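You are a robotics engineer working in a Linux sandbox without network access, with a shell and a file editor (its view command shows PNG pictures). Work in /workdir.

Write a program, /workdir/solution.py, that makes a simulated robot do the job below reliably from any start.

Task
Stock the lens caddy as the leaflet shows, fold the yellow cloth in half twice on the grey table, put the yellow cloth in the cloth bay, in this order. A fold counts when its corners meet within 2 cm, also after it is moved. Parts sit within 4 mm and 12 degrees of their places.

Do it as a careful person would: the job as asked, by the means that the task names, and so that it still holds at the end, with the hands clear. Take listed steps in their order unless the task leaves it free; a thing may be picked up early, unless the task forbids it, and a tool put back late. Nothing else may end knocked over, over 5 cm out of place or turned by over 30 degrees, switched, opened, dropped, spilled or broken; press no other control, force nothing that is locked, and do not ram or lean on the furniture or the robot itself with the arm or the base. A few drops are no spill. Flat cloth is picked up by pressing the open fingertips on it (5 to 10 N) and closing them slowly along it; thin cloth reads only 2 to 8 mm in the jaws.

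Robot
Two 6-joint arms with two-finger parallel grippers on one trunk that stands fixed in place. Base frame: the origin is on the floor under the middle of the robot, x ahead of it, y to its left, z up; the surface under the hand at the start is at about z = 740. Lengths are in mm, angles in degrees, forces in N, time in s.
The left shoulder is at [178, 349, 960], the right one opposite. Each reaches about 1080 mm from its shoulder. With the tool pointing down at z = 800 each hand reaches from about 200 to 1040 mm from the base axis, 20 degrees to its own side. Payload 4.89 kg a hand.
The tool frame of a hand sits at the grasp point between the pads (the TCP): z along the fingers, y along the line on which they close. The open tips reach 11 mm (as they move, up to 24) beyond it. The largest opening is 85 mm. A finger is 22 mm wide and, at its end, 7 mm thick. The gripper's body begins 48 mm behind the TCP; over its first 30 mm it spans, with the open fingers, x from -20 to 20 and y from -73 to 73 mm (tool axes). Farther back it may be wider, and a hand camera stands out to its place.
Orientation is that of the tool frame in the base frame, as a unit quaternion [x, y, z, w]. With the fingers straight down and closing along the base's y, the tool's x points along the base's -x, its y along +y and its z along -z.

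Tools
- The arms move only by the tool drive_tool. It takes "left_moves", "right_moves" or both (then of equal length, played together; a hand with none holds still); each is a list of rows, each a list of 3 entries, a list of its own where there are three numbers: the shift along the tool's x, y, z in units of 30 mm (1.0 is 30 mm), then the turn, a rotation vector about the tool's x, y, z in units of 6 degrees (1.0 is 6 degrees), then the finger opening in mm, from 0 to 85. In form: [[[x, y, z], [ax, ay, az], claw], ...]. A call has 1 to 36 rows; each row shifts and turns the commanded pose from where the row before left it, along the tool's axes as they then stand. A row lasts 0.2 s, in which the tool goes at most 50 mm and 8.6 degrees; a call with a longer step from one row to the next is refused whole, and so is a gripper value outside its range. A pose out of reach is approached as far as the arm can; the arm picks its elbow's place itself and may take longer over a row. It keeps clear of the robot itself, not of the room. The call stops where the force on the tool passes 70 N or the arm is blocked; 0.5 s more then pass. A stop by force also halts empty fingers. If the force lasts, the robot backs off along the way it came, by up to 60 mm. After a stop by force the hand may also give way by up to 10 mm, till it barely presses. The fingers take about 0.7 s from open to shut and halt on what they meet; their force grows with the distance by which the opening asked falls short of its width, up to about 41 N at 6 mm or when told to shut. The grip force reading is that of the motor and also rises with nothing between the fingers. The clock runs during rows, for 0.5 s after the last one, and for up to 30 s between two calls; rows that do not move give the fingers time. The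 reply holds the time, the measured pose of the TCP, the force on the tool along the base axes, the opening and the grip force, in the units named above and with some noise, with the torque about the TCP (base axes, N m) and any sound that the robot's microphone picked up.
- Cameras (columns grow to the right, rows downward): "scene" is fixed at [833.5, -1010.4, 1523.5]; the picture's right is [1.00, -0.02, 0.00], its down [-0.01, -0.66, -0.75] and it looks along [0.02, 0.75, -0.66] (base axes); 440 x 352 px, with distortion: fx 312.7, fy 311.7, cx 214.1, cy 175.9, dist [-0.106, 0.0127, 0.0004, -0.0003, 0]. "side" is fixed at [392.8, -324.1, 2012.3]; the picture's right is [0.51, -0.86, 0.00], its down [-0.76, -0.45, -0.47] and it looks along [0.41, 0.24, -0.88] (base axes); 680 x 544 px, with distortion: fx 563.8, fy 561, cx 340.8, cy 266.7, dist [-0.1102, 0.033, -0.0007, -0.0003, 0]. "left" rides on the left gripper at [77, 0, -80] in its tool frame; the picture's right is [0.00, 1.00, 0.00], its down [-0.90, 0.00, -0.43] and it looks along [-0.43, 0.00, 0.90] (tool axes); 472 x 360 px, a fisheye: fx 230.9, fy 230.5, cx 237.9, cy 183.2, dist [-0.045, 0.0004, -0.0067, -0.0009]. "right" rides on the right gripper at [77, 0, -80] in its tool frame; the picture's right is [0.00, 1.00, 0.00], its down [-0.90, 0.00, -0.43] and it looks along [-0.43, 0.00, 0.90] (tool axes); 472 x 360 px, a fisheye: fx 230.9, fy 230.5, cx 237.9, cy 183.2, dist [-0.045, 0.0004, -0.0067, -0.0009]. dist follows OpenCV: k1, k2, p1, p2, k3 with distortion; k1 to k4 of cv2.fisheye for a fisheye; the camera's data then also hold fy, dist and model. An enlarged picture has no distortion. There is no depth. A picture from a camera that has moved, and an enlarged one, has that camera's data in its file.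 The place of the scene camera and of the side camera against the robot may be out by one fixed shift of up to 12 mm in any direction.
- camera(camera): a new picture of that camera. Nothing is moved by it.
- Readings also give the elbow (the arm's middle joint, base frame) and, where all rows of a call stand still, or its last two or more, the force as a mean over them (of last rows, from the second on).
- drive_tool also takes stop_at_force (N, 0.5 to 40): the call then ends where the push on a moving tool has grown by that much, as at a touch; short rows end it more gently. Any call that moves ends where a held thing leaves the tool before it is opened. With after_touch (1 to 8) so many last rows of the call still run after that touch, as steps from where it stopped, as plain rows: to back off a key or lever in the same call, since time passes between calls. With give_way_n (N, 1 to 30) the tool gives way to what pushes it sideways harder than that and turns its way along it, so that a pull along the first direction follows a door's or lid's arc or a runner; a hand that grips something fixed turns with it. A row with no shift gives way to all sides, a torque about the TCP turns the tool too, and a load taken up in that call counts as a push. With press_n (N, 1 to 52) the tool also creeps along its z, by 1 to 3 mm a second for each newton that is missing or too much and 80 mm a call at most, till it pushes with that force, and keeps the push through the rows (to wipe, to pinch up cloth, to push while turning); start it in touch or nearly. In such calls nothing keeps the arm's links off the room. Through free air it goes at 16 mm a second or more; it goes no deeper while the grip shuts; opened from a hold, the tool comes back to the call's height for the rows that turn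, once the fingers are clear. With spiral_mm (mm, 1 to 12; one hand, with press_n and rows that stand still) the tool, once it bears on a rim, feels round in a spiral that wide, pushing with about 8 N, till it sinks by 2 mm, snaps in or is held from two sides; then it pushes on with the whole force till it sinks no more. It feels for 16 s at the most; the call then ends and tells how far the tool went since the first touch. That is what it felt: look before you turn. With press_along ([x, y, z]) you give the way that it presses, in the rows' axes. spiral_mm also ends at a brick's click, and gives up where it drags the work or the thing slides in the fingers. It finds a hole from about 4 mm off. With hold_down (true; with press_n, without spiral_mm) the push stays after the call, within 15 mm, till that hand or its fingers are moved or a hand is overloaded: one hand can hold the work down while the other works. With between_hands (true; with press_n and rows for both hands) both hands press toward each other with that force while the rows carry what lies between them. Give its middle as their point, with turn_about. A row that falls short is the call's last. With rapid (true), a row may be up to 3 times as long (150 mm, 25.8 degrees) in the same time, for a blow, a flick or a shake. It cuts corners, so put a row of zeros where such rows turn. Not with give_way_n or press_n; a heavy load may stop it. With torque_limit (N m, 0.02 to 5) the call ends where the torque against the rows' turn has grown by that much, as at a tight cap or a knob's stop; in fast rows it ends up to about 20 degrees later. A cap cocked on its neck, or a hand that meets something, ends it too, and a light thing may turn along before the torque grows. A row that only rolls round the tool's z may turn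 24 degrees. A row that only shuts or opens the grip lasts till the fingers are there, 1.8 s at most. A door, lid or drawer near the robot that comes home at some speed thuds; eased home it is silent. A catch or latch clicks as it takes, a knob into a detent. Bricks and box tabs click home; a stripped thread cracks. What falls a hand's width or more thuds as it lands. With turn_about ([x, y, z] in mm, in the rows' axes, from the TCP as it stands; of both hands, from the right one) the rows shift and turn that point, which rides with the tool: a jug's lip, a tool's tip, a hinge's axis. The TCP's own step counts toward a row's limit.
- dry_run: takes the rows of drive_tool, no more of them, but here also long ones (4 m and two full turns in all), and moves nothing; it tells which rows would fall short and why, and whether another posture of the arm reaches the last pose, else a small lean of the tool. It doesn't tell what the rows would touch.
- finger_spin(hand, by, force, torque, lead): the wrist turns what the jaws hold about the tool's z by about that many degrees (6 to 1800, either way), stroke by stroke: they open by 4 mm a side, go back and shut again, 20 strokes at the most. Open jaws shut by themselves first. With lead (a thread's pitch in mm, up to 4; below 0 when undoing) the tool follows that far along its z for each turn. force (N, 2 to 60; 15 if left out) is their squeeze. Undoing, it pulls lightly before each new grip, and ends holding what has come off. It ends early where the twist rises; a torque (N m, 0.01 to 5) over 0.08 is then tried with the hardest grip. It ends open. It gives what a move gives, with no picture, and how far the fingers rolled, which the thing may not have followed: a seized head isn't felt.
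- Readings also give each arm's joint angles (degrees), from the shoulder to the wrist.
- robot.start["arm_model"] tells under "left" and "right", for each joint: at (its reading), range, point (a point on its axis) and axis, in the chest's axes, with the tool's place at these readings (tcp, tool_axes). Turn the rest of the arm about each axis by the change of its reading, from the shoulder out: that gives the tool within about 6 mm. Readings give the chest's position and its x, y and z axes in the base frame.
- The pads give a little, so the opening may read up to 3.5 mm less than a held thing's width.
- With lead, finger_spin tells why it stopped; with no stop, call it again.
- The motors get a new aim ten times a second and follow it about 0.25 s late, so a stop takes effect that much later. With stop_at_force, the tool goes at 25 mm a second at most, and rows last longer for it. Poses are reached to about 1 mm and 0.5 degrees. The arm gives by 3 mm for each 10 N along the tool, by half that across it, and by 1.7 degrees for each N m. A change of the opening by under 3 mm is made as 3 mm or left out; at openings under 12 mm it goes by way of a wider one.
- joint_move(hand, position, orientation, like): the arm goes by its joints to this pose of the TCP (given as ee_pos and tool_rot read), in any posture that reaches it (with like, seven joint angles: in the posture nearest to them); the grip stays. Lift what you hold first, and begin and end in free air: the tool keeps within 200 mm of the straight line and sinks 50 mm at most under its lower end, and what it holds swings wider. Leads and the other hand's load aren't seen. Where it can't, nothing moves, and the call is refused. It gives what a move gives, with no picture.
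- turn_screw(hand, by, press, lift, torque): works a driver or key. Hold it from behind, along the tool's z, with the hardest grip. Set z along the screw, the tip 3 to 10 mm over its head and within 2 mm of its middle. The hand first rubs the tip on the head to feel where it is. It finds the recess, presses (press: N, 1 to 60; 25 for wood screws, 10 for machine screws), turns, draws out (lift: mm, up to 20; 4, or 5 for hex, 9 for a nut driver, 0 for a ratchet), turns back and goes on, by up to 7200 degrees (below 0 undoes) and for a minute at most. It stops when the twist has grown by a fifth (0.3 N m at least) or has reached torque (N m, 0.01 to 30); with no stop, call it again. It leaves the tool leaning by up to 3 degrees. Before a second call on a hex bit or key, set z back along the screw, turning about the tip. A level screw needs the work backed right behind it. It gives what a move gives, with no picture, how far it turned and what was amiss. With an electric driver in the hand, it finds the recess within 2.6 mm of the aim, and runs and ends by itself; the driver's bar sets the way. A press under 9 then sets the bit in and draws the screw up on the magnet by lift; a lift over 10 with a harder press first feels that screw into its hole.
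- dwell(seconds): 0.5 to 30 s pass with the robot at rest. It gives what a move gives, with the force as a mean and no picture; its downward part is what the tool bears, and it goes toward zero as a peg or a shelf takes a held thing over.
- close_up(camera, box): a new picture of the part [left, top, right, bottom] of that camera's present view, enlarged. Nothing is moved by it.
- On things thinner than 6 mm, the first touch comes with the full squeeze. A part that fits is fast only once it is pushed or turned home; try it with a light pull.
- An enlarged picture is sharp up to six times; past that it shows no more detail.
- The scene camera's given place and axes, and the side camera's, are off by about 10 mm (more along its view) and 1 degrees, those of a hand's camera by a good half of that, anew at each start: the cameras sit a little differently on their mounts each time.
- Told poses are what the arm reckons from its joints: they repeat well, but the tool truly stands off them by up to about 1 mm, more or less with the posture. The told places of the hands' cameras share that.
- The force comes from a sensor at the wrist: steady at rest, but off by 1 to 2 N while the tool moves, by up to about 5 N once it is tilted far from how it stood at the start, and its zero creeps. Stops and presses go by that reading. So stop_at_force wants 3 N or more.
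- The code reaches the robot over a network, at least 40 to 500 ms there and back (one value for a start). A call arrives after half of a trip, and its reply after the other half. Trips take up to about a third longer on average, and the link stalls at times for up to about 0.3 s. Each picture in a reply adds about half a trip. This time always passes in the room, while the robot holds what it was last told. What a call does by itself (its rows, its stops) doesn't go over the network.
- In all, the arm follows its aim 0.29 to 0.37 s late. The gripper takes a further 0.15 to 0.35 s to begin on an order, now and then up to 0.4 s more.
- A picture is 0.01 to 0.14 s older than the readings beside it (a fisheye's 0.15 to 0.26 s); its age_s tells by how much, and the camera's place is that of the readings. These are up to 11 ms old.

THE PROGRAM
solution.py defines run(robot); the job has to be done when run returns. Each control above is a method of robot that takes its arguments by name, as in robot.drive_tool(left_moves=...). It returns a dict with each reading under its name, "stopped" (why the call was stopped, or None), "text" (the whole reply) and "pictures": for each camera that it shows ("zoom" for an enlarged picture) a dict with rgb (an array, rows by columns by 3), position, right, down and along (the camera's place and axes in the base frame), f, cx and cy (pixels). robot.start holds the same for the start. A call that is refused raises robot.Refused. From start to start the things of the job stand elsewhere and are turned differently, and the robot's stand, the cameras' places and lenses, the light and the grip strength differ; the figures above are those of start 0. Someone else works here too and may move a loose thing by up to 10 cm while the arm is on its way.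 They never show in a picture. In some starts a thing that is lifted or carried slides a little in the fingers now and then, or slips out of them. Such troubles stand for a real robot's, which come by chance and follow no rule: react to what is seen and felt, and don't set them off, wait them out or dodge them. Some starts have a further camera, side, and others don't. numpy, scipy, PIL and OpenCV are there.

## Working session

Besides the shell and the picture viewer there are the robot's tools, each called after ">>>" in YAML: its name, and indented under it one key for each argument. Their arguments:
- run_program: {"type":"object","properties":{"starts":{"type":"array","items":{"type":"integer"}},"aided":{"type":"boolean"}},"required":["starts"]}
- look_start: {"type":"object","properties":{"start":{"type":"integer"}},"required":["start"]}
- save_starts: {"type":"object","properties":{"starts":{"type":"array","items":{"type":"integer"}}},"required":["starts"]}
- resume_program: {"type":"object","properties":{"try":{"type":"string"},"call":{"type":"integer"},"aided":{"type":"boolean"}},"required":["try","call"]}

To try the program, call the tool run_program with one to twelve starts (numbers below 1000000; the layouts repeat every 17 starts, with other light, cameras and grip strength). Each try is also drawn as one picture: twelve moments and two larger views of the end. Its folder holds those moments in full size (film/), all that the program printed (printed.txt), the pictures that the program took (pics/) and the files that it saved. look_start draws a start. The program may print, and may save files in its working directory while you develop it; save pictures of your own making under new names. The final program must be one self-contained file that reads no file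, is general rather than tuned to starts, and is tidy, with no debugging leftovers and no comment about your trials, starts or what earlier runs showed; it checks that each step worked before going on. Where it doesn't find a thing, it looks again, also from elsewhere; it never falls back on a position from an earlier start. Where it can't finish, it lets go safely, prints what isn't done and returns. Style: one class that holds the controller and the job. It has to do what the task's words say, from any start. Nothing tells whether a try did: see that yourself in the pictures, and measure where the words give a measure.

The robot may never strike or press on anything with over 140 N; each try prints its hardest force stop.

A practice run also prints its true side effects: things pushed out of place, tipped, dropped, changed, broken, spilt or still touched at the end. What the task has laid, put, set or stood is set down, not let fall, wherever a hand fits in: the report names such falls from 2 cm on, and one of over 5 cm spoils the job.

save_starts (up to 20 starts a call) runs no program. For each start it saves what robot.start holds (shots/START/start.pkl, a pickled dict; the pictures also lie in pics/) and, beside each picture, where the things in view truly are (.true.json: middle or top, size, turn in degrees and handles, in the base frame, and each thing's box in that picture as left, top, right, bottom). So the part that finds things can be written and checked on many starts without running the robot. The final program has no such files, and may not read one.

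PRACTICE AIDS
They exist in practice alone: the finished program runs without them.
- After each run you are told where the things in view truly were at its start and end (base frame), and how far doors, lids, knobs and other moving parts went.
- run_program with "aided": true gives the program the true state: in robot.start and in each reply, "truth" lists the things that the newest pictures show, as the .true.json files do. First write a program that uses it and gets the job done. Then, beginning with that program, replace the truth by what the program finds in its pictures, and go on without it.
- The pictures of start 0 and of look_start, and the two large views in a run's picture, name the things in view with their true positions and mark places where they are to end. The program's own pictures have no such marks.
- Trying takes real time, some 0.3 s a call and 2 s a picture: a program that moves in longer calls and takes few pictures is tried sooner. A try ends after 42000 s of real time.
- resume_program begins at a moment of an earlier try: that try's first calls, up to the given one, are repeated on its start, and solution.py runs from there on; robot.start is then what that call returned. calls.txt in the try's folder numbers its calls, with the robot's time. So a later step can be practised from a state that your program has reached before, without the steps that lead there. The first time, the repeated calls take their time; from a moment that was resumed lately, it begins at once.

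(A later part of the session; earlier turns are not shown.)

```bash
cd /workdir; cat src/50_stock.py; cat t95.py
```

```text
    # ------------------------------------------------------- stocking the caddy

    def obstacles(self, name):
        """Points on the caddy and on every part but this one."""
        top = self.plane(-CADDY_HALF, CADDY_HALF + 1, 7.0, CADDY_TOP).reshape(-1, 3)
        wall = (CADDY_HALF - np.abs(top[:, :2])).min(1) < 5
        foam = top[top[:, 1] < BAY_MIDDLE[1] - BAY_HALF[1]] - (CADDY_TOP - FOAM_TOP) * UP
        parts = [self.surface(other, body) for other, body in self.parts.items() if other != name]
        return np.vstack([self.in_caddy(top[wall]), self.in_caddy(foam), self.heap, *parts])

    def pads_at(self, place, width, yaw, pitch):
        """The pose that has the ends of the pads on both sides of a place, this wide apart."""
        pose = np.array([0, 0, 0, yaw, pitch, 0], float)
        pose[:3] = place - self.attitude(pose).apply((self.tip_length(width) - 10) * UP)
        return pose

    def grasp(self, name, foot, yaw, pitch):
        """The pose that has an upright part at this place between the pads."""
        (height, width), lean = PARTS[name]["hold"], np.radians(abs(pitch))
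        return self.pads_at(foot + (height + 10 * np.cos(lean) + 11 * np.sin(lean)) * UP, width, yaw, pitch)

    def room(self, pose, opening, points):
        """The room round the working hand on its way down to a pose, up to 12 mm; below zero it can't go there."""
        way = [self.raised(pose, by) for by in (0, 15, 35, 60, 125)]
        if self.corners(pose, opening)[:, 2].min() < TABLE_Z + 1:
            return -1.0
        if not all(self.fits(WORKER, passed, 0, opening) for passed in way):
            return -1.0
        return min(12.0, *(self.gap(passed, opening, points) for passed in way[:4]))

    def roomiest(self, name, pose_at, opening):
        """Of the poses that a function gives for each yaw, the one with the most room, and that room."""
        place = pose_at(0)[:3]
        points = self.obstacles(name)
        points = points[np.linalg.norm(points[:, :2] - place[:2], axis=1) < 260]
        poses = {turn: pose_at(self.bearing(WORKER, place) + turn) for turn in range(-140, 141, 10)}
        rooms = {turn: self.room(pose, opening, points) - abs(turn - self.slant) / 100 for turn, pose in poses.items()}
        turn = max(rooms, key=rooms.get)
        return rooms[turn], poses[turn]

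    def plan(self, name):
        """The pose and opening with which to pick a part so that it can also be set into its hole."""
        width, foot, plans = PARTS[name]["hold"][1], self.parts[name][0], []
        for pitch in (0, 10, -10, 20, -20, 30, 40):
            put = self.roomiest(name, lambda yaw: self.grasp(name, self.hole(name), yaw, pitch), width + RELEASE)[0]
            for spare in (18, 9):
                room, pose = self.roomiest(name, lambda yaw: self.grasp(name, foot, yaw, pitch), width + spare)
                if room > -0.9:
                    plans.append((min(room, put + 2, spare / 2) - abs(pitch) / 10, pose, width + spare))
            if plans and max(plan[0] for plan in plans) > 5:
                break
        self.note("plan", name, *max(plans, key=lambda plan: plan[0], default=[None]))
        return max(plans, key=lambda plan: plan[0])[1:] if plans else None

    def unmoved(self, picture):
        """Whether the loose parts in this picture still are where they were seen."""
        for name, body in self.parts.items():
            clear = self.without(picture, set(self.parts) - {name})
            if name not in self.stocked and self.shows(clear, self.surface(name, body)):
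                if self.search(picture, self.part_shape(name), body, 8, 2.0)[1] < 0.2:
                    self.note("moved", name, picture=picture, shape=self.part_shape(name), body=body)
                    return False
        return True

    def pick(self, name):
        """Takes an upright part up; tells whether it is in the hand."""
        found = self.inspect(name, self.parts[name], 14)
        if found is None or not self.unmoved(self.look(WORKER)):
            return False
        self.parts[name] = found
        plan = self.plan(name)
        if plan is None:
            return False
        pose, self.opening[WORKER] = plan
        height = PARTS[name]["hold"][0]
        if self.travel(WORKER, self.raised(pose, CARRY - height), pose[2] + CARRY, rest=2):
            return False
        for rise in (self.height(name) + 8 - height, 0):
            found = self.fit_part(name, self.look(WORKER, self.around(name, self.parts[name], 8)), self.parts[name], 8)
            if found is not None:
                self.parts[name] = found
                pose = self.grasp(name, found[0], *pose[3:5])
            if found is None or self.lower(self.raised(pose, rise)) > 2:
                self.go(WORKER, self.raised(pose, CARRY))
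                return False
        return self.take(name)

    def lower(self, pose, step=5.0):
        """Brings the working hand over a pose and down to it till it touches; returns the height left."""
        over = np.r_[pose[:2], self.pose(WORKER)[2], pose[3:]]
        self.go(WORKER, over, pose, step=step, rest=2, stop_at_force=6)
        return self.pose(WORKER)[2] - pose[2]

    def take(self, name):
        """Shuts the fingers on a part and lifts it; tells whether it came along."""
        self.jaws({WORKER: PARTS[name]["hold"][1] - SQUEEZE}, 5)
        self.note("grip", name, self.width(WORKER), self.now[WORKER + "_grip_force"], self.now[WORKER + "_force"])
        here, (foot, rotation) = self.pose(WORKER), self.parts[name]
        back = self.attitude(here).inv()
        axis = self.unit(back.apply(rotation.apply(UP)) * [1, 0, 1])
        swing = Rotation.from_euler("y", np.arctan2(axis[0], axis[2]))
        self.held, self.in_hand = name, (back.apply(foot - here[:3]) * [1, 0, 1], swing)
        if self.holds():
            self.go(WORKER, self.raised(here, 10), step=5.0)
        if self.holds():
            self.go(WORKER, self.raised(here, TABLE_Z + CARRY - min(foot[2], here[2])), step=25.0, rest=2)
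        return self.holds()

    def holds(self):
        """Whether the jaws still stand on the part. If they don't, the hand is opened and drawn up."""
        if self.held and "left the tool" in (self.now["stopped"] or ""):
            self.jaws({WORKER: self.opening[WORKER]}, 4)
        if self.held and not self.opening[WORKER] + 1.0 < self.width(WORKER) < PARTS[self.held]["hold"][1] + 7:
            self.note("LOST", self.held, self.width(WORKER), self.pose(WORKER))
            self.let_go()
        return self.held is not None

    def let_go(self):
        """Opens the fingers a little and draws them straight up."""
        self.jaws({WORKER: max(PARTS[self.held]["hold"][1], self.width(WORKER)) + RELEASE}, 4)
        self.held = None
        here = self.pose(WORKER)
        self.go(WORKER, self.raised(here, max(0.0, TABLE_Z + 165 - here[2])), step=25.0, rest=2)

    def borne(self, pose):
        """The held part as it stands in the room with the hand at a pose."""
        rotation = self.attitude(pose)
        return pose[:3] + rotation.apply(self.in_hand[0]), rotation * self.in_hand[1]

    def carried(self):
        """Brings the held part's place up to date and returns it."""
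        self.parts[self.held] = self.borne(self.pose(WORKER))
        return self.parts[self.held]

    def fit_held(self, picture):
        """Sees how far the part has slid in the fingers."""
        name = self.held
        pose, outline = self.pose(WORKER), self.part_shape(name)
        rotation = self.attitude(pose)
        foot, upright = self.carried()
        squash = max(0.0, 1 - (self.width(WORKER) + 1.2) / PARTS[name]["hold"][1])
        across = upright.inv().apply(rotation.apply([0, 1, 0]))

        def shape(picture, body):
            points, tangents, _ = outline(picture, body)
            points = points - squash * np.outer(points @ across, across)
            telling = np.abs(tangents @ across) > 0.6
            telling |= np.arange(len(points)) % 4 == 0
            return points[telling], tangents[telling], {}

        slides = self.plane((-8, -8), (8.1, 18), 1.0, 0)[..., [0, 2, 1]]
        scores = self.sweep(picture, shape, (foot, upright), rotation.apply(slides.reshape(-1, 3)), 1.0)
        scores = scores.reshape(slides.shape[:2])
        peaks, fits = scores == ndimage.maximum_filter(scores, 4), []
        for slide in rotation.apply(slides[peaks][np.argsort(-scores[peaks])[:4]]):
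            body = foot + slide, upright
            body, quality = self.align(picture, shape, body, [0.5, 0, 0.5, 0, 0, 0], (1.0,), rotation)
            score = self.sweep(picture, shape, body, np.zeros((1, 3)), 0.5)[0] + quality / 3
            fits.append((score - np.abs(upright.inv().apply(slide)) @ [0.035, 0.035, 0.003], body[0]))
        score, place = max(fits, key=lambda fit: fit[0])
        self.note("held", name, score, 0.0, rotation.inv().apply(place - foot), 0, self.width(WORKER), picture=picture, shape=shape, body=(place, upright))
        self.dev_held(name, picture, (place, upright), foot, upright)
        if score > 0.45:
            self.in_hand = rotation.inv().apply(place - pose[:3]), self.in_hand[1]
            self.carried()

    def placing(self, foot, yaw, tilt=0.0):
        """The pose at this yaw that has the held part's foot at a place, upright or at a tilt."""
        axis = self.in_hand[1].apply(UP)
        upright = np.degrees(np.arctan2(-axis[0], -axis[2]))
        pose = np.array([0, 0, 0, yaw, upright - np.sign(upright) * tilt, 0])
        pose[:3] = foot - self.attitude(pose).apply(self.in_hand[0])
        return pose

    def insert(self):
        """Sets the held part into its hole; tells whether it went home."""
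        name = self.held
        opening = PARTS[name]["hold"][1] + RELEASE
        for _ in range(2):
            room, pose = self.roomiest(name, lambda yaw: self.placing(self.hole(name), yaw), opening)
            pose = self.raised(pose, CARRY)
            if room < -0.9 or self.travel(WORKER, pose, pose[2], step=30.0, rest=2) or not self.holds():
                return False
            picture = self.look(WORKER)
            self.fit_held(picture)
            if self.follow_caddy(picture, 12):
                break
            self.find_things()
        else:
            return False
        for rise in (FOAM_TOP + 8, FOAM_TOP + 2):
            if self.lower(self.placing(self.hole(name) + rise * UP, pose[3])) > 2:
                self.go(WORKER, self.raised(self.pose(WORKER), 6), rest=2)
            if not self.holds():
                return False
            view = [self.around(name, self.carried(), 8), self.around(name, (self.hole(name), self.caddy[1]), 30)]
            picture = self.look(WORKER, np.vstack(view))
            self.fit_held(picture)
            if not self.follow_caddy(picture, 4) and not self.follow_caddy(self.look(WORKER), 8):
                return False
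        home = self.placing(self.hole(name), pose[3])
        self.settle(WORKER, self.raised(home, FOAM_TOP))
        left = self.lower(self.raised(home, -4), 2.0) - 4
        self.note("insert", name, self.pose(WORKER) - home, self.now[WORKER + "_force"])
        if left > SUNK and self.holds():
            down = self.attitude(home).inv().apply(-UP).tolist()
            self.drive({WORKER: self.still(WORKER, 4)}, press_n=9, spiral_mm=4, press_along=down)
            self.note("spiral", self.pose(WORKER) - home)
        return self.holds() and self.pose(WORKER)[2] < home[2] + SUNK

    def alone(self, name, picture):
        """The picture with the other parts that could stand before this one marked as hiding it."""
        tall = {other for other in self.parts if self.height(other) > self.height(name) - 25}
        return self.without(picture, tall - {name})

    def in_hole(self, name, picture):
        """Whether a picture shows a part standing at its hole."""
        home = self.hole(name), Rotation.identity()
        score = self.search(self.alone(name, picture), self.part_shape(name), home, 6, 2.0)[1]
        self.note("in hole", name, score)
        return score > 0.3

    def seated(self, name, picture):
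        """Whether a picture shows a part sitting upright at the bottom of its hole."""
        shape, home = self.part_shape(name), (self.hole(name), Rotation.identity())
        self.parts[name] = home
        clear = self.alone(name, picture)
        body, quality = self.align(clear, shape, home, [1, 1, 2, 1, 1, 0])
        score = self.sweep(clear, shape, body, np.zeros((1, 3)), 1.5)[0]
        top = self.height(name) * UP
        miss = body[0] + body[1].apply(top) - home[0] - top
        self.note("seated", name, score, quality, miss, self.tilt(body), picture=picture, shape=shape, body=body)
        return quality > 0.72 and score > 0.25 and np.hypot(*miss[:2]) < 5.5 and miss[2] < 8 and self.tilt(body) < 8

    def check_seat(self, name):
        """Looks, from one side after another, whether a part sits in its hole, and keeps the count."""
        home = self.hole(name), self.caddy[1]
        self.stocked.discard(name)
        for turn in (0, 90, -90):
            if (self.go_see(home[0] + 40 * UP, 240, turn, 15)
                    and self.seated(name, self.look(WORKER, self.around(name, home, 15)))):
                self.stocked.add(name)
                return True
        return False

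    def free_places(self, name, wanted):
        """Places on the table, those first that are near the hand and have the wanted room round them."""
        low = [self.table[0][0] + 70, self.table[1][1] - 680]
        places = self.plane(low, self.table[1] - 70, 20.0, TABLE_Z).reshape(-1, 3)
        free = np.linalg.norm(places[:, None, :2] - self.obstacles(name)[::3, :2], axis=-1).min(1)
        free *= [self.ground(place) == TABLE_Z for place in places]
        far = np.linalg.norm(places - self.pose(WORKER)[:3], axis=1)
        return places[np.argsort(far / 20 - np.minimum(free, wanted))]

    def set_down(self):
        """Stands the held part on the table, or, if it can't be turned so far, lays it so that it can next time."""
        name, here = self.held, self.pose(WORKER)
        self.go(WORKER, self.raised(here, max(0.0, TRAVEL_Z - here[2])), step=25.0, rest=2)
        if not self.holds():
            return
        self.fit_held(self.look(WORKER))
        tilt, radius = (0, 0) if abs(self.placing(here[:3], 0)[4]) < 72 else (90, PARTS[name]["hole"][2] - 1)
        places, points, plans = self.free_places(name, 85 + tilt / 3), self.obstacles(name), []
        for place, turn in product(places[:90:3], (0, 35, -35, 70, -70, 105, -105, 140, -140)):
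            pose = self.placing(place + radius * UP, self.bearing(WORKER, place) + turn, tilt)
            ease = self.room(pose, PARTS[name]["hold"][1] + RELEASE, points)
            if tilt:
                ease = min(ease, self.plan_fallen(name, self.borne(pose))[0] + 5) if ease > 3 else ease - 30
            plans.append((ease, pose))
            if ease > 8:
                break
        pose = max(plans, key=lambda plan: plan[0])[1]
        self.travel(WORKER, self.raised(pose, CARRY), step=25.0, rest=2)
        if self.holds():
            self.fit_held(self.look(WORKER))
            pose = self.placing(self.carried()[0] * [1, 1, 0] + (TABLE_Z + radius) * UP, pose[3], tilt)
            self.lower(self.raised(pose, 12))
            self.lower(self.raised(pose, -12), 2.0)
        if self.holds():
            self.note("set down", name, self.carried()[0], self.tilt(self.carried()), self.pose(WORKER))
            self.let_go()

    def plan_fallen(self, name, body):
        """The ease, room, pose and opening of the best grip on a fallen part: one that can turn it upright."""
        height, width = PARTS[name]["hold"]
        axis, points, plans = body[1].apply(UP), self.obstacles(name), [(-np.inf, -1.0, None, None)]
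        floor = max(TABLE_Z, self.surface(name, body)[:, 2].min()) + 2.5
        for yaw in self.wrap(self.heading(axis) + np.arange(0, 360, 30), self.bearing(WORKER, body[0])):
            ahead, aside, up = self.turn(-yaw).apply(axis)
            swing = np.degrees(np.arctan2(ahead, up))
            swing -= 90 * np.sign(swing) * (abs(swing) > 125)
            for pitch, along, spare in product(range(-60, 61, 10), (8, 0, 16), (22, 12)) if abs(aside) < 0.1 else ():
                awkward = max(abs(pitch), abs(pitch + swing)) if -66 < pitch + swing < 52 else 150 + abs(pitch)
                pose = self.pads_at(body[0] + (height + along) * axis, width, yaw, pitch)
                pose = self.raised(pose, max(0.0, floor - self.corners(pose, width)[:32, 2].min()))
                room = self.room(pose, width + spare, points)
                ease = min(room, spare / 2) - 10 * (room < 1) - awkward / 10 - abs(along - 8) / 8
                plans += [(ease, room, pose, width + spare)] if room >= 0 else []
        return max(plans, key=lambda plan: plan[0])

    def clearance(self, points, others):
        """How far these points lie from the others and from the caddy, and well within the table's edges."""
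        walls = np.abs(self.caddy[1].inv().apply(points - self.caddy[0])[:, :2]) - CADDY_HALF
        edges = np.min([points[:, :2] - self.table[0], self.table[1] - points[:, :2]]) - 35
        return min(walls.max(1).min(), edges, np.linalg.norm(points[:, None] - others, axis=-1).min())

    def plan_nudge(self, name):
        """The first and last pose of a push with the shut fingertips after which a part can be gripped, or None."""
        foot, rotation = self.parts[name]
        surface, points, pushes = self.surface(name, (foot, rotation)), self.obstacles(name), {}
        middle, least = np.r_[surface.mean(0)[:2], TABLE_Z + 4], min(self.clearance(surface, points), 15) - 8
        for angle, aside, turn in product(range(0, 360, 30), (0, 11, -11), (90, -90)):
            way = self.turn(self.heading(rotation.apply(UP)) + angle).apply(AROUND[0])
            track = middle + aside * np.cross(UP, way) + np.arange(-80, 0, 2)[:, None] * way
            start = track[np.argmax(np.linalg.norm(track[:, None, :2] - surface[:, :2], axis=-1).min(1) < 19) - 1]
            pose = self.tips_at(start, self.wrap(self.heading(way) + turn, self.bearing(WORKER, start)))
            for length in range(0, 260, 20):
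                end, shift = pose + np.r_[length * way, 0, 0, 0], max(0, length - 10) * way
                if self.clearance(surface[::3] + shift, points) < least or self.room(end, 0.0, points) < 1:
                    break
                if length % 40 == 20 and length > 40 and (angle, length) not in pushes:
                    pushes[angle, length] = self.plan_fallen(name, (foot + shift, rotation))[0] - length / 40, pose, end
        self.note("nudge", name, *max(pushes.values(), key=lambda push: push[0], default=[None]))
        return max(pushes.values(), key=lambda push: push[0])[1:] if pushes and self.ground(middle) == TABLE_Z else None

    def nudge(self, name):
        """Pushes a part that lies too close to other things away from them; tells whether the fingers get at it."""
        way = self.plan_nudge(name)
        if way is None:
            return False
        self.opening[WORKER] = 0.0
        if not self.travel(WORKER, self.raised(way[0], CARRY)) and self.lower(way[0]) < 4:
            self.go(WORKER, way[1], step=4.0, stop_at_force=6)
        self.go(WORKER, self.raised(self.pose(WORKER), CARRY), step=25.0)
        return True

    def take_fallen(self, name):
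        """Takes a fallen part up, or first makes room for that."""
        _, room, pose, opening = self.plan_fallen(name, self.parts[name])
        self.note("fallen plan", name, _, room, pose, opening)
        if room < 1 and self.nudge(name) or pose is None:
            return
        self.opening[WORKER] = opening
        if self.travel(WORKER, self.raised(pose, CARRY)) or self.lower(pose) > 4:
            self.go(WORKER, self.raised(pose, CARRY))
        else:
            self.take(name)

    def stock(self, name):
        """Puts one part into its hole; tells whether it sits there."""
        for attempt in range(10):
            self.slant = self.chance.uniform(-60, 60) * (attempt > 1)
            if attempt or name not in self.parts:
                self.opening[WORKER] = 85.0
                self.note("again", name, picture=self.look(WORKER))
                self.find_things()
            if name not in self.parts:
                if attempt > 1:
                    return False
            elif np.linalg.norm(self.parts[name][0] - self.hole(name)) < 6 and self.check_seat(name):
                return True
            elif self.tilt(self.parts[name]) > 8:
                self.take_fallen(name)
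            elif self.pick(name) and self.insert():
                self.let_go()
                if self.check_seat(name):
                    return True
            if self.holds():
                self.set_down()
        return False

from replay import *
import time
j=job('049_start98'); j.loud=0
name='spare lens'
shape=j.part_shape(name)
def trial(nums,dm=(0,0,0)):
    ps=[pic(j,n,'left') for n in nums]
    mark=ps[0]['pose'][:3]+j.attitude(ps[0]['pose']).apply(280*SIGHT+CAMERA_PLACE)+dm
    ways=[(heading,90) for heading in range(0,360,10)]+[(0,0),(0,180)]
    ways+=[(heading,tilt) for tilt in (15,32,50,65,78,102,115,130) for heading in range(0,360,20)]
    guesses=[j.resting(name,mark,*w) for w in ways]
    guesses+=[(f+l*UP,r) for f,r in guesses[:36] for l in (-18,10,20)]
    t=time.time(); found=j.rate(name,ps,guesses,16,4.0); print('coarse',round(time.time()-t,1),mark.round())
    t=time.time(); fine=[]
    for s0,b in found[:16]:
        g=[(b[0]+l*UP,j.turn(by)*b[1]) for l in (-3,0,3) for by in (-5,0,5)]
        fine.append(j.rate(name,ps,g,6,1.5)[0]+(s0,))
    fine.sort(key=lambda e:-e[0]); print('fine',round(time.time()-t,1))
    for s1,b,s0 in fine[:6]:
        b0=b
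        for reach in (2.5,1.5,1.):
            m=[j.match(p,shape,b,reach) for p in ps]; b,q=j.solve(m,b,[5,5,5,8,8,0],b[1])
        s=j.rate(name,ps,[b],0,1.5)[0][0]
        print(round(s0,2),round(s1,2),b0[0].round(),b0[1].apply(UP).round(2),'->',b[0].round(),b[1].apply(UP).round(2),round(q,2),round(s,2),round(s*q,3))
trial((174,176,178)); trial((174,176,178),(6,-7,0)); trial((174,176,178),(-9,3,0))
```

```bash
cd /workdir; cat src/75_fold.py src/80_job.py
```

```text
    # ------------------------------------------------- folding it and stowing it

    def plan_fold(self, lane, width):
        """The cost of folding a cloth of this width at this y, and the rotation in which each hand clamps it."""
        span = width - 2 * INSET
        cost, poses = self.easiest({hand: self.clamp_options(hand, lane + SIDE[hand] * span / 2, [SIDE[hand]])
                                    for hand in HANDS})
        if poses is None:
            return cost, None
        flats = {hand: self.attitude(pose) for hand, pose in poses.items()}
        farthest = self.stations(FOLD_DRAW, np.array([self.table[0][0], lane, TABLE_Z]))[-1]
        return cost + self.face_stance(flats, *farthest, span)[0] / 2, flats

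    def corner_ways(self, hand, heading):
        """The ways out of the cloth's corner on the robot's side and a hand's, if the cloth lies along a heading."""
        return self.turn(heading).apply([[-1, 0, 0], [0, SIDE[hand], 0]])

    def see_corner(self, hand, guess, heading):
        """That corner near a guess, as the hand's camera shows it; or None.

        Returns where on the table it appears, the cloth's points round it, and the camera's place.
        """
        ways = self.corner_ways(hand, heading)
        grid = np.r_[guess[:2], TABLE_Z + 2] + self.plane((-60, -80), (60, 50), 1.0, 0)[..., :2] @ ways
        picture = self.look(hand, grid[::20, ::20])
        mask = self.cloth_mask(picture, self.project(picture, grid), 300)
        self.keep("free", dict(p=picture, guess=guess, t=self.truth("yellow cloth")))
        if mask is None:
            return None
        reach = grid[mask] @ ways.sum(0)
        corner = grid[mask][reach >= reach.max() - 2].mean(0)
        self.note("free", picture=picture, marks=corner)
        return corner, grid[mask], picture["eye"]

    def tab_corners(self, cloth, side):
        """Where the corners of the side that stands out over the table's edge would be if they didn't droop.

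        The cloth's map and the hands' cameras show them from different directions. None if they can't be clamped.
        """
        edge, corners = self.table[0][0], []
        for hand, mapped in zip(HANDS, side):
            view = self.see_corner(hand, mapped, 0)
            if view is None:
                return None
            rays = np.array([np.r_[mapped, TABLE_Z + 2] - cloth["eye"], view[2] - view[0]])
            x, y, z = view[2] - np.linalg.lstsq(rays.T, view[2] - cloth["eye"], rcond=None)[0][1] * rays[1]
            corners.append([edge - 1 - np.sign(edge - x) * np.hypot(edge - x, z - TABLE_Z - 2), y, TABLE_Z])
            self.note("tab", hand, edge - x, z - TABLE_Z, y, mapped, view[0], "L", edge - corners[-1][0])
        corners = np.array(corners)
        return corners if np.abs([edge - TAB - 2 - corners[:, 0], side[:, 1] - corners[:, 1]]).max() < 11 else None

    def fold(self, cloth, side):
        """Folds the cloth, whose near side stands out over the table's edge, in half.

        It is lifted by that side's corners and its other half is drawn in over the edge, which smooths it.
        Returns the place near which it then lies.
        """
        def lanes(corners):
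            return {hand: corner[1] - SIDE[hand] * INSET for hand, corner in zip(HANDS, corners)}

        origin = np.array([self.table[0][0], side[:, 1].mean(), TABLE_Z])
        _, flats = self.plan_fold(origin[1], np.ptp(side[:, 1]))
        self.note("fold", _, side - [origin[0], 0], *[self.pose_of(hand, origin, flat)[3:] for hand, flat in (flats or {}).items()])
        corners = self.tab_corners(cloth, side) if flats and self.approach(flats, lanes(side)) else None
        if corners is None or not self.clamp(flats, lanes(corners)):
            return cloth["middle"]
        origin[1] = self.station[0][1]
        if not (self.carry(*self.stations(FOLD_HANG, origin), step=20.0, rest=5) and not self.dev_peek("hang")
                and self.carry(*self.stations(FOLD_DRAW, origin), step=18.0, rest=3)
                and self.bring_corners_together(corners - origin + [GAP, 0, 0])):
            return self.give_up()
        self.dev_peek("placed")
        self.open_heading = self.open_heading + self.station[1] if self.folds else 180.0
        self.folds, self.tries = self.folds + 1, 0
        self.unclamp(32)
        return self.station[0] + [50, 0, 0]

    def bring_corners_together(self, held):
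        """Lays the held corners, given from the middle between the fingertips, back on those that lie on the table.

        Those shift as the cloth bends over, so they are looked at anew on the way. Tells whether they lay well.
        """
        free = np.array([self.table[0][0] + TRAILING, self.station[0][1], TABLE_Z]) + held * [-1, 1, 0]
        # A cloth that is folded once has its own corners only on its open side.
        shares = 0.5 + self.folds * np.sign(np.sin(np.radians(self.open_heading))) * np.array([0.5, -0.5])
        for way, step, most in ((FOLD_BACK, 12.0, 13), (FOLD_DOWN, 5.0, 20), (FOLD_DOWN[-1:], 3.0, 20)):
            self.dev_peek("look")
            views = [self.see_corner(hand, guess, self.station[1]) for hand, guess in zip(HANDS, free)]
            if None in views:
                return False
            guesses, free = free, np.array([corner for corner, _, _ in views])
            heading = self.heading(free[0] - free[1]) - self.heading(held[0] - held[1])
            flaws = [self.bluntness(points, corner, self.corner_ways(hand, heading))
                     for hand, share, (corner, points, _) in zip(HANDS, shares, views) if share]
            flaws.append(abs(np.linalg.norm(held[0] - held[1]) - np.linalg.norm(free[0] - free[1])))
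            flaws.append((free - guesses)[:, 0].max() - 9)
            self.dev_free(free[:, :2], flaws, (free - guesses)[:, :2])
            meeting = shares @ (free - self.turn(heading).apply(held)) + [2 * self.folds, 0, 3 * self.folds - 2]
            if (max(flaws) > most + 8 * self.slack()
                    or not self.carry(*self.stations(way, meeting, heading), step=step, rest=3)):
                return False
        return True

    def give_up(self):
        """Lays the clamped cloth down where there is most room; returns the place near which it then lies."""
        # That shifts the layers of a cloth that is folded once, so it will have to be laid out anew.
        self.tries += MOST_TRIES if self.folds == 1 else 1
        self.note("GIVE UP", *[self.width(hand) for hand in self.clamped])
        way, plans = LAY_OUT if len(self.clamped) > 1 and self.holds_cloth() else SET_DOWN, []
        for lane in range(-300, 41, 40):
            stations = self.stations(way, np.array([self.table[0][0], lane, TABLE_Z]))
            room = self.leeway(stations[-1][0] + self.footprint((10, 140), (-150, 140))).min()
            costs = [min(cost, 300) for cost, _ in self.route(self.clamped, stations, self.span)]
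            cost = np.mean(costs) + max(costs) / 2 + abs(lane - self.station[0][1]) / 30 + max(0, 20 - room)
            plans.append((cost, stations))
        for station in min(plans, key=lambda plan: plan[0])[1]:
            self.carry(station, step=15.0)
        self.unclamp(0)
        return self.station[0] - [100, 0, 0]

    def misfit(self, cloth):
        """How far the cloth's outline is from that of a neatly folded one. Up to 1 it will do."""
        seen = np.linalg.norm(self.rectangle(cloth), axis=1)
        gaps = (seen.prod() - cloth["area"] * CLOTH ** 2) / seen.sum()
        self.note("misfit", seen, gaps, cloth["area"], np.percentile(cloth["height"][cloth["depth"] > 4], [5, 50, 95, 99]))
        sides, leeway, most = ([129.5, 258], [6, 12], 8) if self.folds == 1 else ([130, 131], [7.5, 8], 5)
        return max(*(np.abs(seen - sides) / leeway), gaps / most)

    def plan_stow(self, lane):
        """The cost of stowing the cloth from this y, the hand's rotation and y in the clamp, and the stations.

        The cloth is held a little aside of its middle, towards its corners.
        """
        aside = 20 * np.sin(np.radians(self.open_heading))
        origin, plans = np.array([self.table[0][0], lane + aside, TABLE_Z]), []
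        for hand in HANDS:
            for cost, pose, _ in islice(self.allowed(hand, self.clamp_options(hand, origin[1], (1, -1)), (0,)), 10):
                flats = {hand: self.attitude(pose)}
                for way in self.caddy[1].apply(AROUND[[0, 1, 3]]):
                    middle = self.in_caddy(BAY_MIDDLE * [1, 1, 0]) + aside * np.cross(UP, way)
                    heading = self.wrap(self.heading(way), -30)
                    stations = self.stations(STOW_LIFT, origin) + self.stations(OVER_WALL, middle, heading)
                    plans.append((cost + 3 * self.face_stance(flats, *stations[-1], 0)[0], flats, stations))
        best = np.inf, None, None, None
        for cost, flats, stations in sorted(plans, key=lambda plan: plan[0]):
            if cost < best[0] - 5:
                costs = [cost for cost, _ in self.route(flats, stations, 0)]
                best = min(best, (cost + np.mean(costs), flats, origin[1], stations), key=lambda plan: plan[0])
        return best

    def stow(self, cloth, side):
        """Takes the folded cloth by its open side, which stands out over the table's edge, and lays it into the bay.

        Returns the place near which it then lies.
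        """
        self.check_room()
        _, flats, lane, stations = self.plan_stow(side[:, 1].mean())
        self.note("stow", _, lane, side - [self.table[0][0], 0], flats and [(h, self.pose_of(h, WORKPLACE, f)[3:]) for h, f in flats.items()], stations and stations[-1])
        if flats is None or np.abs(self.table[0][0] - TAB - 2 - side[:, 0]).max() > 9:
            return cloth["middle"]
        lanes = dict.fromkeys(flats, lane)
        if not (self.approach(flats, lanes) and self.unshifted(*flats, cloth) and self.clamp(flats, lanes)):
            return cloth["middle"]
        if not (self.carry(*stations[:3], step=15.0, rest=3) and not self.dev_peek("hang")
                and self.carry(*stations[3:5], step=20.0, rest=3)):
            return self.give_up()
        self.dev_peek("wall")
        self.carry(*stations[5:], step=10.0, rest=2)
        self.dev_peek("placed")
        self.unclamp(14)
        return self.in_caddy(BAY_MIDDLE)

    def in_bay(self, cloth):
        """Whether the cloth lies on the bay's floor, within its walls."""
        outline = np.c_[cloth["outline"], np.full(len(cloth["outline"]), TABLE_Z)]
        local = self.caddy[1].inv().apply(outline - self.caddy[0]) - BAY_MIDDLE
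        self.note("in bay", local[:, :2].min(0), local[:, :2].max(0))
        return (np.abs(local[:, :2]) < BAY_HALF + 2).all()

    # ----------------------------------------------------------------- the job

    def prepare(self):
        """Finds the table and the things on it, and how both hands' cameras sit."""
        self.find_table()
        self.find_things()
        for _ in range(2):
            self.park(WORKER)
            if self.calibrate(OTHER[WORKER]):
                break
            self.park(OTHER[WORKER])
            self.find_things()
        self.park(OTHER[WORKER])

    def stock_caddy(self):
        """Puts every part into its hole, in the leaflet's order."""
        for name in PARTS:
            if name not in self.stocked:
                self.stock(name)

    def check_stock(self):
        """Looks, from one side after another, whether every part has stayed in its hole, and puts back what hasn't."""
        self.check_room()
        missing = list(PARTS)
        for turn in (0, 90, -90):
            if missing and self.go_see(self.in_caddy(FOAM_MIDDLE) + 20 * UP, 290, turn, 0):
                picture = self.look(WORKER, self.foam_corners()[:, None] + [0 * UP, 80 * UP])
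                missing = [name for name in missing if not self.in_hole(name, picture)]
        self.note("doubtful", missing)
        for name in missing:
            if not self.check_seat(name):
                self.parts.pop(name, None)
        self.stock_caddy()

    def survey_room(self):
        """Brings the map of the table up to date; returns the place near which the cloth lies, or None."""
        pictures = self.overview("right")
        self.leaflet = self.spot_leaflet(pictures)
        self.map_room()
        points = self.spot_cloth(pictures)
        return np.median(points, 0) if len(points) else None

    def check_room(self):
        """Makes sure that the caddy still stands where it did."""
        self.park(OTHER[WORKER])
        if not self.check_caddy():
            self.find_things()
        self.map_room()

    def slack(self):
        """By what share the demands on the cloth are eased, as the steps that are left run out."""
        return np.interp(len(self.steps), [MOST_STEPS / 2, MOST_STEPS], [0, 0.6])

    def side_to_take(self, cloth):
        """The side by which the cloth can be folded or stowed as it lies now; None if it has to be laid out anew."""
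        sides = self.sides(cloth)
        if self.folds:
            if self.stowed or self.misfit(cloth) > 1 + self.slack():
                return None
            short = [side for side in sides if np.linalg.norm(side[0] - side[1]) < 0.75 * CLOTH]
            return min(short, default=None, key=lambda side: (abs(self.heading(self.inward(cloth, side))) / 20
                                                              + (self.folds == 1) * self.curl(cloth, side)))
        offered = self.steps[-1:] == [self.offer]
        flaws = np.array([self.flaw(cloth, side) for side in sides]) * [0.7 if offered else 1, 1.2, 1.2, 1.2]
        fit = flaws.min() < 1 + self.slack() and cloth["area"] > 0.65
        return sides[0 if flaws[0] < 1 else flaws.argmin()] if fit else None

    def next_step(self, cloth):
        """The step that the cloth is ready for, and the side that it concerns."""
        side, edge = self.side_to_take(cloth), self.table[0][0]
        if side is not None and self.steps[-1:] == [self.offer] and (side[:, 0] < edge).all():
            return self.stow if self.folds == 2 else self.fold, side
        if side is None or self.tries >= MOST_TRIES:
            return (self.shake_out,)
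        return self.draw_in if cloth["outline"][:, 0].min() < edge + 2 else self.offer, side

    def fold_and_stow(self):
        """Folds the cloth twice and puts it into the bay, laying it out anew whenever a step has turned out badly."""
        self.find_edge()
        near = self.survey_room()
        while len(self.steps) < MOST_STEPS and not self.dev_late():
            cloth = self.find_cloth(near)
            self.pairs("folds %d" % self.folds)
            self.stowed = self.ground(cloth["middle"]) > TABLE_Z
            if self.stowed and self.folds == 2 and self.in_bay(cloth) and self.misfit(cloth) < 1.25 + self.slack():
                return
            step, *side = self.next_step(cloth)
            self.steps.append(step)
            self.tries += 1
            self.note("STEP", step.__name__, len(self.steps), cloth["area"])
            self.dev_step(step)
            near = step(cloth, *side)
        raise self.Unfinished("the cloth could not be folded neatly")

    def clear_hands(self):
        """Sets down whatever the hands still hold, and draws them back."""
        if self.held:
            self.set_down()
        if self.pinched:
            self.unpinch(False)
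        if self.clamped:
            self.give_up()
        self.assemble({})

    def undone(self):
        """What is missing from the job."""
        missing = [f"the {name} is not in its hole" for name in PARTS if name not in self.stocked]
        missing += ["the cloth is not folded twice"] * (self.folds < 2)
        return missing + ["the cloth is not in its bay"] * (not self.stowed)

    def attempt(self, step):
        """Tells whether a step ran to its end, and says why if it didn't."""
        try:
            step()
        except (self.Unfinished, self.robot.Refused, ArithmeticError, LookupError, ValueError) as trouble:
            print(f"{step.__name__} stopped: {trouble}")
            import traceback; self.note("UNFINISHED", trouble, traceback.format_exc())  # DEV
            return False
        return True

    def complete(self, step):
        """Tries a step up to three times, letting go safely after each failure; tells whether it ran to its end."""
        for _ in range(3):
            if self.attempt(step):
                return True
            self.attempt(self.clear_hands)
        return False

    def do(self):
        """Does the job as far as it can be done, and tells what is left."""
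        for step in (self.prepare, self.stock_caddy, self.check_stock, self.fold_and_stow, self.check_stock):
            if not self.complete(step):
                break
        self.attempt(self.clear_hands)
        print("Not done: " + "; ".join(self.undone()) if self.undone() else "The job is done.")
```

```bash
cd /workdir; cat src/60_cloth_see.py; cat t107.py
```

```text
    # ---------------------------------------------------------- seeing the cloth

    def spot_cloth(self, pictures):
        """Points all over the cloth, roughly; none if the pictures don't show it."""
        grid = self.plane(self.table[0], self.table[1], 8.0, TABLE_Z + 20)
        yellow = self.share(pictures, [self.coloured(picture, "yellow") for picture in pictures], grid)[0]
        return grid[ndimage.binary_opening(yellow > 0.5, iterations=2)]

    def cloth_mask(self, picture, pixels, least):
        """Which of a grid of pixels show the largest yellow patch; None if it has fewer than so many."""
        yellow = self.sample(self.coloured(picture, "yellow"), pixels) > 0.5
        patches = ndimage.label(ndimage.binary_opening(ndimage.binary_closing(yellow, iterations=2)))[0]
        sizes = np.bincount(patches.ravel(), minlength=2)[1:]
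        if sizes.max() < least:
            return None
        mask = ndimage.binary_fill_holes(patches == 1 + sizes.argmax())
        tone = self.sample(picture["tone"], pixels)
        tint = 1 - tone[..., 2] / np.maximum(tone[..., 0], 0.05)
        mask = (ndimage.binary_erosion(mask, iterations=3)
                | ndimage.binary_dilation(mask, iterations=2) & (tint > 0.62 * np.median(tint[mask])))
        return ndimage.gaussian_filter(mask.astype(float), 1.0) > 0.5

    def trace(self, picture, low, high):
        """The cloth as a picture shows it from above, mapped at 1 mm to the pixel between two places; or None.

        depth is the distance from its outline, positive inside, and rough how much it is creased.
        """
        grid = self.plane(low, high, 1.0, self.ground((low + high) / 2) + 2)
        pixels = self.project(picture, grid)
        tone = self.sample(picture["tone"], pixels)
        mask = self.cloth_mask(picture, pixels, 0.07 * CLOTH ** 2)
        if mask is None:
            return None
        outline = max(cv2.findContours(mask.astype(np.uint8), cv2.RETR_EXTERNAL, cv2.CHAIN_APPROX_NONE)[0], key=len)
        outline = ndimage.gaussian_filter1d(outline[:, 0, ::-1].astype(float), 1.5, axis=0, mode="wrap")
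        run = np.cumsum(np.linalg.norm(outline - np.roll(outline, 1, 0), axis=1))
        outline = np.stack([np.interp(np.arange(0, run[-1], 1.0), run, axis, period=run[-1]) for axis in outline.T], -1)
        depth = ndimage.distance_transform_edt(mask) - ndimage.distance_transform_edt(~mask)
        shade = np.log(tone[..., :2].mean(-1) + 0.05)
        rough = ndimage.gaussian_gradient_magnitude(shade, 2.0) * (depth > 5)
        shown = ndimage.binary_erosion(self.sample(picture["open"], pixels) > 0.99)
        return dict(grid=grid, origin=grid[0, 0, :2], depth=depth, rough=rough, outline=outline + grid[0, 0, :2],
                    middle=grid[mask].mean(0), area=mask.sum() / CLOTH ** 2, whole=shown[depth > -4].all(),
                    eye=picture["eye"])

    def relief(self, pictures, grid):
        """How high the cloth stands over a grid: the level at which its weave matches in neighbouring pictures."""
        levels = np.arange(-7.5, 50, 1.5)
        layers = [np.dstack([np.log(picture["rgb"][..., :2].mean(-1) + 8),
                             picture["open"] * self.coloured(picture, "yellow")]) for picture in pictures]
        costs = []
        for level in levels:
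            weaves, missed = [], 0.0
            for picture, layer in zip(pictures, layers):
                shade, yellow = cv2.split(self.sample(layer, self.project(picture, grid + level * UP)))
                weave = ndimage.gaussian_filter(shade, 1.0) - ndimage.gaussian_filter(shade, (1.0, 3.5))
                weaves.append(weave / np.sqrt(cv2.GaussianBlur(weave ** 2, (0, 0), 3.0) + 1e-6))
                missed += (1 - yellow) / len(pictures)
            costs.append(cv2.GaussianBlur(np.var(weaves, 0) + 0.6 * missed, (0, 0), 4.0))
        best = np.clip(np.argmin(costs, 0), 1, len(levels) - 2)
        below, at, above = np.take_along_axis(np.array(costs), np.array([best - 1, best, best + 1]), 0)
        height = levels[best] + 1.5 * np.clip((below - above) / np.maximum(2 * (below + above - 2 * at), 1e-6), -1, 1)
        glare = self.sample(pictures[0]["rgb"][..., 0], self.project(pictures[0], grid)) > 250
        sure = (at < 0.62 * np.median(costs, 0)) & (ndimage.uniform_filter(1.0 * glare, 15) < 0.4)
        return np.where(sure, height, 0.0)

    def mapped(self, cloth, key, points):
        """The values of one of the cloth's maps at these points."""
        return self.sample(cloth[key], (np.asarray(points)[..., :2] - cloth["origin"])[..., ::-1], -300.0)

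    def bends(self, cloth, arm):
        """The angle at each point of the outline between the points that far along it on both sides."""
        outline = cloth["outline"]
        ahead, behind = (self.unit(np.roll(outline, shift, 0) - outline) for shift in (-arm, arm))
        angles = np.degrees(np.arccos(np.clip(np.sum(ahead * behind, -1), -1, 1)))
        return np.where(self.mapped(cloth, "depth", outline + 11 * self.unit(ahead + behind)) > 0, angles, 180)

    def vertices(self, cloth):
        """The outline's corners, each with its place, its angle and the ends of its two straight sides.

        clean tells how flat and square it is, and trust how likely it is a corner of the cloth itself:
        those are sharp, where a fold is round, and often have a whole side of the cloth beside them.
        """
        outline, angles = cloth["outline"], self.bends(cloth, 22)
        tips = np.clip(ndimage.minimum_filter1d(self.bends(cloth, 6), 17, mode="wrap"), 100, 150)
        found = []
        for index in np.flatnonzero((angles == ndimage.minimum_filter1d(angles, 41, mode="wrap")) & (angles < 145)):
            place, ways, ends = outline[index], [], []
            for way in (1, -1):
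                side = np.roll(outline, -index, 0)[::way][4:int(1.1 * CLOTH)]
                ways.append(self.unit(side[30:50].mean(0) - side[:12].mean(0)))
                lengths = [length for length in range(10, len(side), 3)
                           if self.bow(side[:length]) < 2.5 + 0.035 * length]
                ends.append(side[max(lengths, default=10)])
            angle = np.degrees(np.arccos(ways[0] @ ways[1]))
            patch = self.plane((6, 6), (56, 56), 2.0, 0)[..., :2].reshape(-1, 2)
            rough = np.percentile(self.mapped(cloth, "rough", place + patch[patch.sum(1) < 70] @ ways), 95)
            runs = np.linalg.norm(ends - place, axis=1)
            clean = np.exp(-((angle - 90) / 24) ** 2 - (rough / 0.022) ** 2) * min(1.0, runs.min() / 60)
            whole = np.exp(-((runs - 0.97 * CLOTH) / 20) ** 2).max()
            odds = np.exp((116 - tips[index]) / 10 + 1.7 * whole + 1.9 * clean + 0.09 * max(0, 75 - angle))
            found.append(dict(place=place, angle=angle, ends=ends, clean=clean, trust=odds / (1 + odds)))
        return found

    def bow(self, line):
        """How far a line of points strays from the chord between its ends."""
        along = self.unit(line[-1] - line[0])
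        return np.abs((line - line[0]) @ [-along[1], along[0]]).max()

    def see_cloth(self, near):
        """Looks down on the cloth near a place till it is wholly in view; returns its map, or None."""
        hands = HANDS if self.ground(near) > TABLE_Z else HANDS[::-1]
        for hand, distance in ((hands[0], 370), (hands[0], 370), (hands[0], 450), (hands[1], 450)):
            middle = np.r_[near[:2], self.ground(near) + 2]
            poses = [self.viewpoint(hand, middle + [0, aside, 0], distance, 0) for aside in (0, 60, -60)]
            if any(pose is None for pose in poses):
                continue
            self.park(OTHER[hand])
            self.opening[hand] = 85.0
            if self.travel(hand, poses[0], rest=2):
                continue
            cloth = self.trace(self.look(hand), middle - 280, middle + 280)
            if cloth is not None and cloth["whole"]:
                low, high = cloth["outline"].min(0) - 20, cloth["outline"].max(0) + 20
                bounds = np.c_[cloth["outline"], np.full(len(cloth["outline"]), middle[2])][::10, None] + 25 * AROUND
                pictures = [self.look(hand, bounds)]
                for pose in poses[1:]:
                    self.go(hand, pose, rest=3)
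                    pictures.append(self.look(hand, bounds))
                cloth = self.trace(pictures[0], low, high)
                self.keep("cloth", dict(p=pictures, t=self.truth("yellow cloth"), low=low, high=high))
            if cloth is not None and cloth["whole"]:
                return dict(cloth, height=self.relief(pictures, cloth["grid"]))
            near = near if cloth is None else cloth["middle"]
        return None

    def leeway(self, points):
        """How far these points lie inside the free part of the table."""
        return self.sample(self.free, (points[..., :2] - self.table[0] + 200)[..., ::-1] / 4, -200.0)

    def find_cloth(self, near):
        """The cloth's map, from near a place or else from wherever on the table it lies."""
        for hand in (*HANDS[::-1], None):
            cloth = None if near is None else self.see_cloth(near)
            if cloth is not None:
                self.cl("STATE")
                return cloth
            points = self.spot_cloth(self.overview(hand)) if hand else []
            near = np.median(points, 0) if len(points) else None
        raise self.Unfinished("the cloth was not found")

    def map_room(self):
        """Maps the free part of the table and fills what stands on it with balls."""
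        grid = self.plane(self.table[0] - 200, self.table[1] + 200, 4.0, TABLE_Z)
        local = self.caddy[1].inv().apply(grid.reshape(-1, 3) - self.caddy[0]).reshape(grid.shape)
        outside = (np.abs(local[..., :2]) - CADDY_HALF).max(-1)
        free = ((grid[..., :2] > self.table[0]) & (grid[..., :2] < self.table[1])).all(-1) & (outside > 0)
        divider = (outside < 0) & (np.abs(local[..., 1] - BAY_MIDDLE[1] + BAY_HALF[1] + 2) < 2)
        walls = (np.abs(outside + 2) < 2) | divider
        balls = [np.insert(grid[walls][::3] + (CADDY_TOP - 5) * UP, 3, 5.0, axis=1)]
        for name, (foot, rotation) in self.parts.items():
            radius = PARTS[name]["hole"][2]
            axis = np.linspace(radius, self.height(name) - radius / 2, 5)[:, None] * rotation.apply(UP)
            balls.append(np.insert(foot + axis, 3, radius + 2, axis=1))
            free &= np.linalg.norm(grid[..., :2] - foot[:2], axis=-1) > radius + 10
        if self.leaflet is not None:
            behind, aside, _ = np.moveaxis(grid - self.leaflet, -1, 0)
            free &= (behind < -8) | (behind > EASEL_DEPTH) | (np.abs(aside) > EASEL_HALF + 8)
            board = [self.leaflet + [6, y, 4] + share * EASEL_TOP for share in np.linspace(0, 1, 13)
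                     for y in np.linspace(8 - EASEL_HALF, EASEL_HALF - 8, 15)]
            balls.append(np.insert(board, 3, 22.0, axis=1))
        self.free = 4 * (ndimage.distance_transform_edt(free) - ndimage.distance_transform_edt(~free))
        self.clutter = np.vstack(balls)

from t103 import *
def stagger(self, picture, corner, ways):
    ends = [corner]
    for outward in (ways, ways[::-1]):
        grid = corner - self.plane((-25, -20), (45, 45), 0.25, 0)[..., :2] @ outward
        pixels = self.project(picture, grid)
        mask = self.cloth_mask(picture, pixels, 1)
        front = np.where(mask.any(0), mask.argmax(0), len(mask) - 1)
        rises = -np.diff([np.roll(ndimage.gaussian_filter1d(front / 4, 1.5), by) for by in (12, 4, -4, -12)], axis=0)
        steps = rises[1] - np.maximum(rises[0], rises[2]).clip(0)
        shade = np.log(self.sample(picture["tone"], pixels)[..., :2].mean(-1) + 0.1)
        inner = ndimage.binary_erosion(mask, iterations=7)
        contrast = np.dstack([ndimage.gaussian_filter(shade, 2.2, order=(0, order)) for order in (1, 2)])
        contrast = np.tanh(contrast / (K * np.median(np.abs(contrast[inner]), 0))) * inner[..., None]
        starts = np.c_[np.arange(len(front)), ndimage.maximum_filter1d(front, 17)]
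        runs = [np.outer(np.arange(8, 56, 2), [slant, 1]) for slant in np.linspace(-0.4, 0.4, 21)]
        lines = np.linalg.norm(self.sample(contrast, starts[:, None, None] + runs).mean(2), axis=-1).max(1)
        for score, least in ((steps, 0.9), (lines, T)):
            found = (score == ndimage.maximum_filter1d(score, 21)) & (score > least) & (front < 160)
            ends += [grid[front[column + 6], column] for column in 80 + np.flatnonzero(found[80:192])]
    return np.array(max(product(ends, ends), key=lambda pair: np.linalg.norm(pair[0] - pair[1])))
data={k:list(cases(k)) for k in ('look1','two')}
for K,T in ((6,0.9),(6,1.0),(6,0.8),(9,0.7)):
  for kind in data:
    out=[]
    for f,ps,corner,ways,q in data[kind]:
        e=stagger(j,ps[0],corner,ways); p=ps[0]
        qq=p['eye']+(q-p['eye'])*((742-p['eye'][2])/(q[:,2]-p['eye'][2]))[:,None]
        lq=(q-corner)@ways.T
        out.append(np.r_[np.linalg.norm(e[0]-e[1]),np.linalg.norm(qq[:,None]-qq,axis=-1).max(),(lq.max(0)+lq.min(0))/2-(e.mean(0)-corner)@ways.T])
    o=np.array(out); print(K,T,kind,(o[:,0]-o[:,1]).round().astype(int).tolist(),o[:,2:].mean(0).round(1),o[:,2:].std(0).round(1))
    if kind=='look1': print('   ',o[:,0].round().astype(int).tolist())
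```

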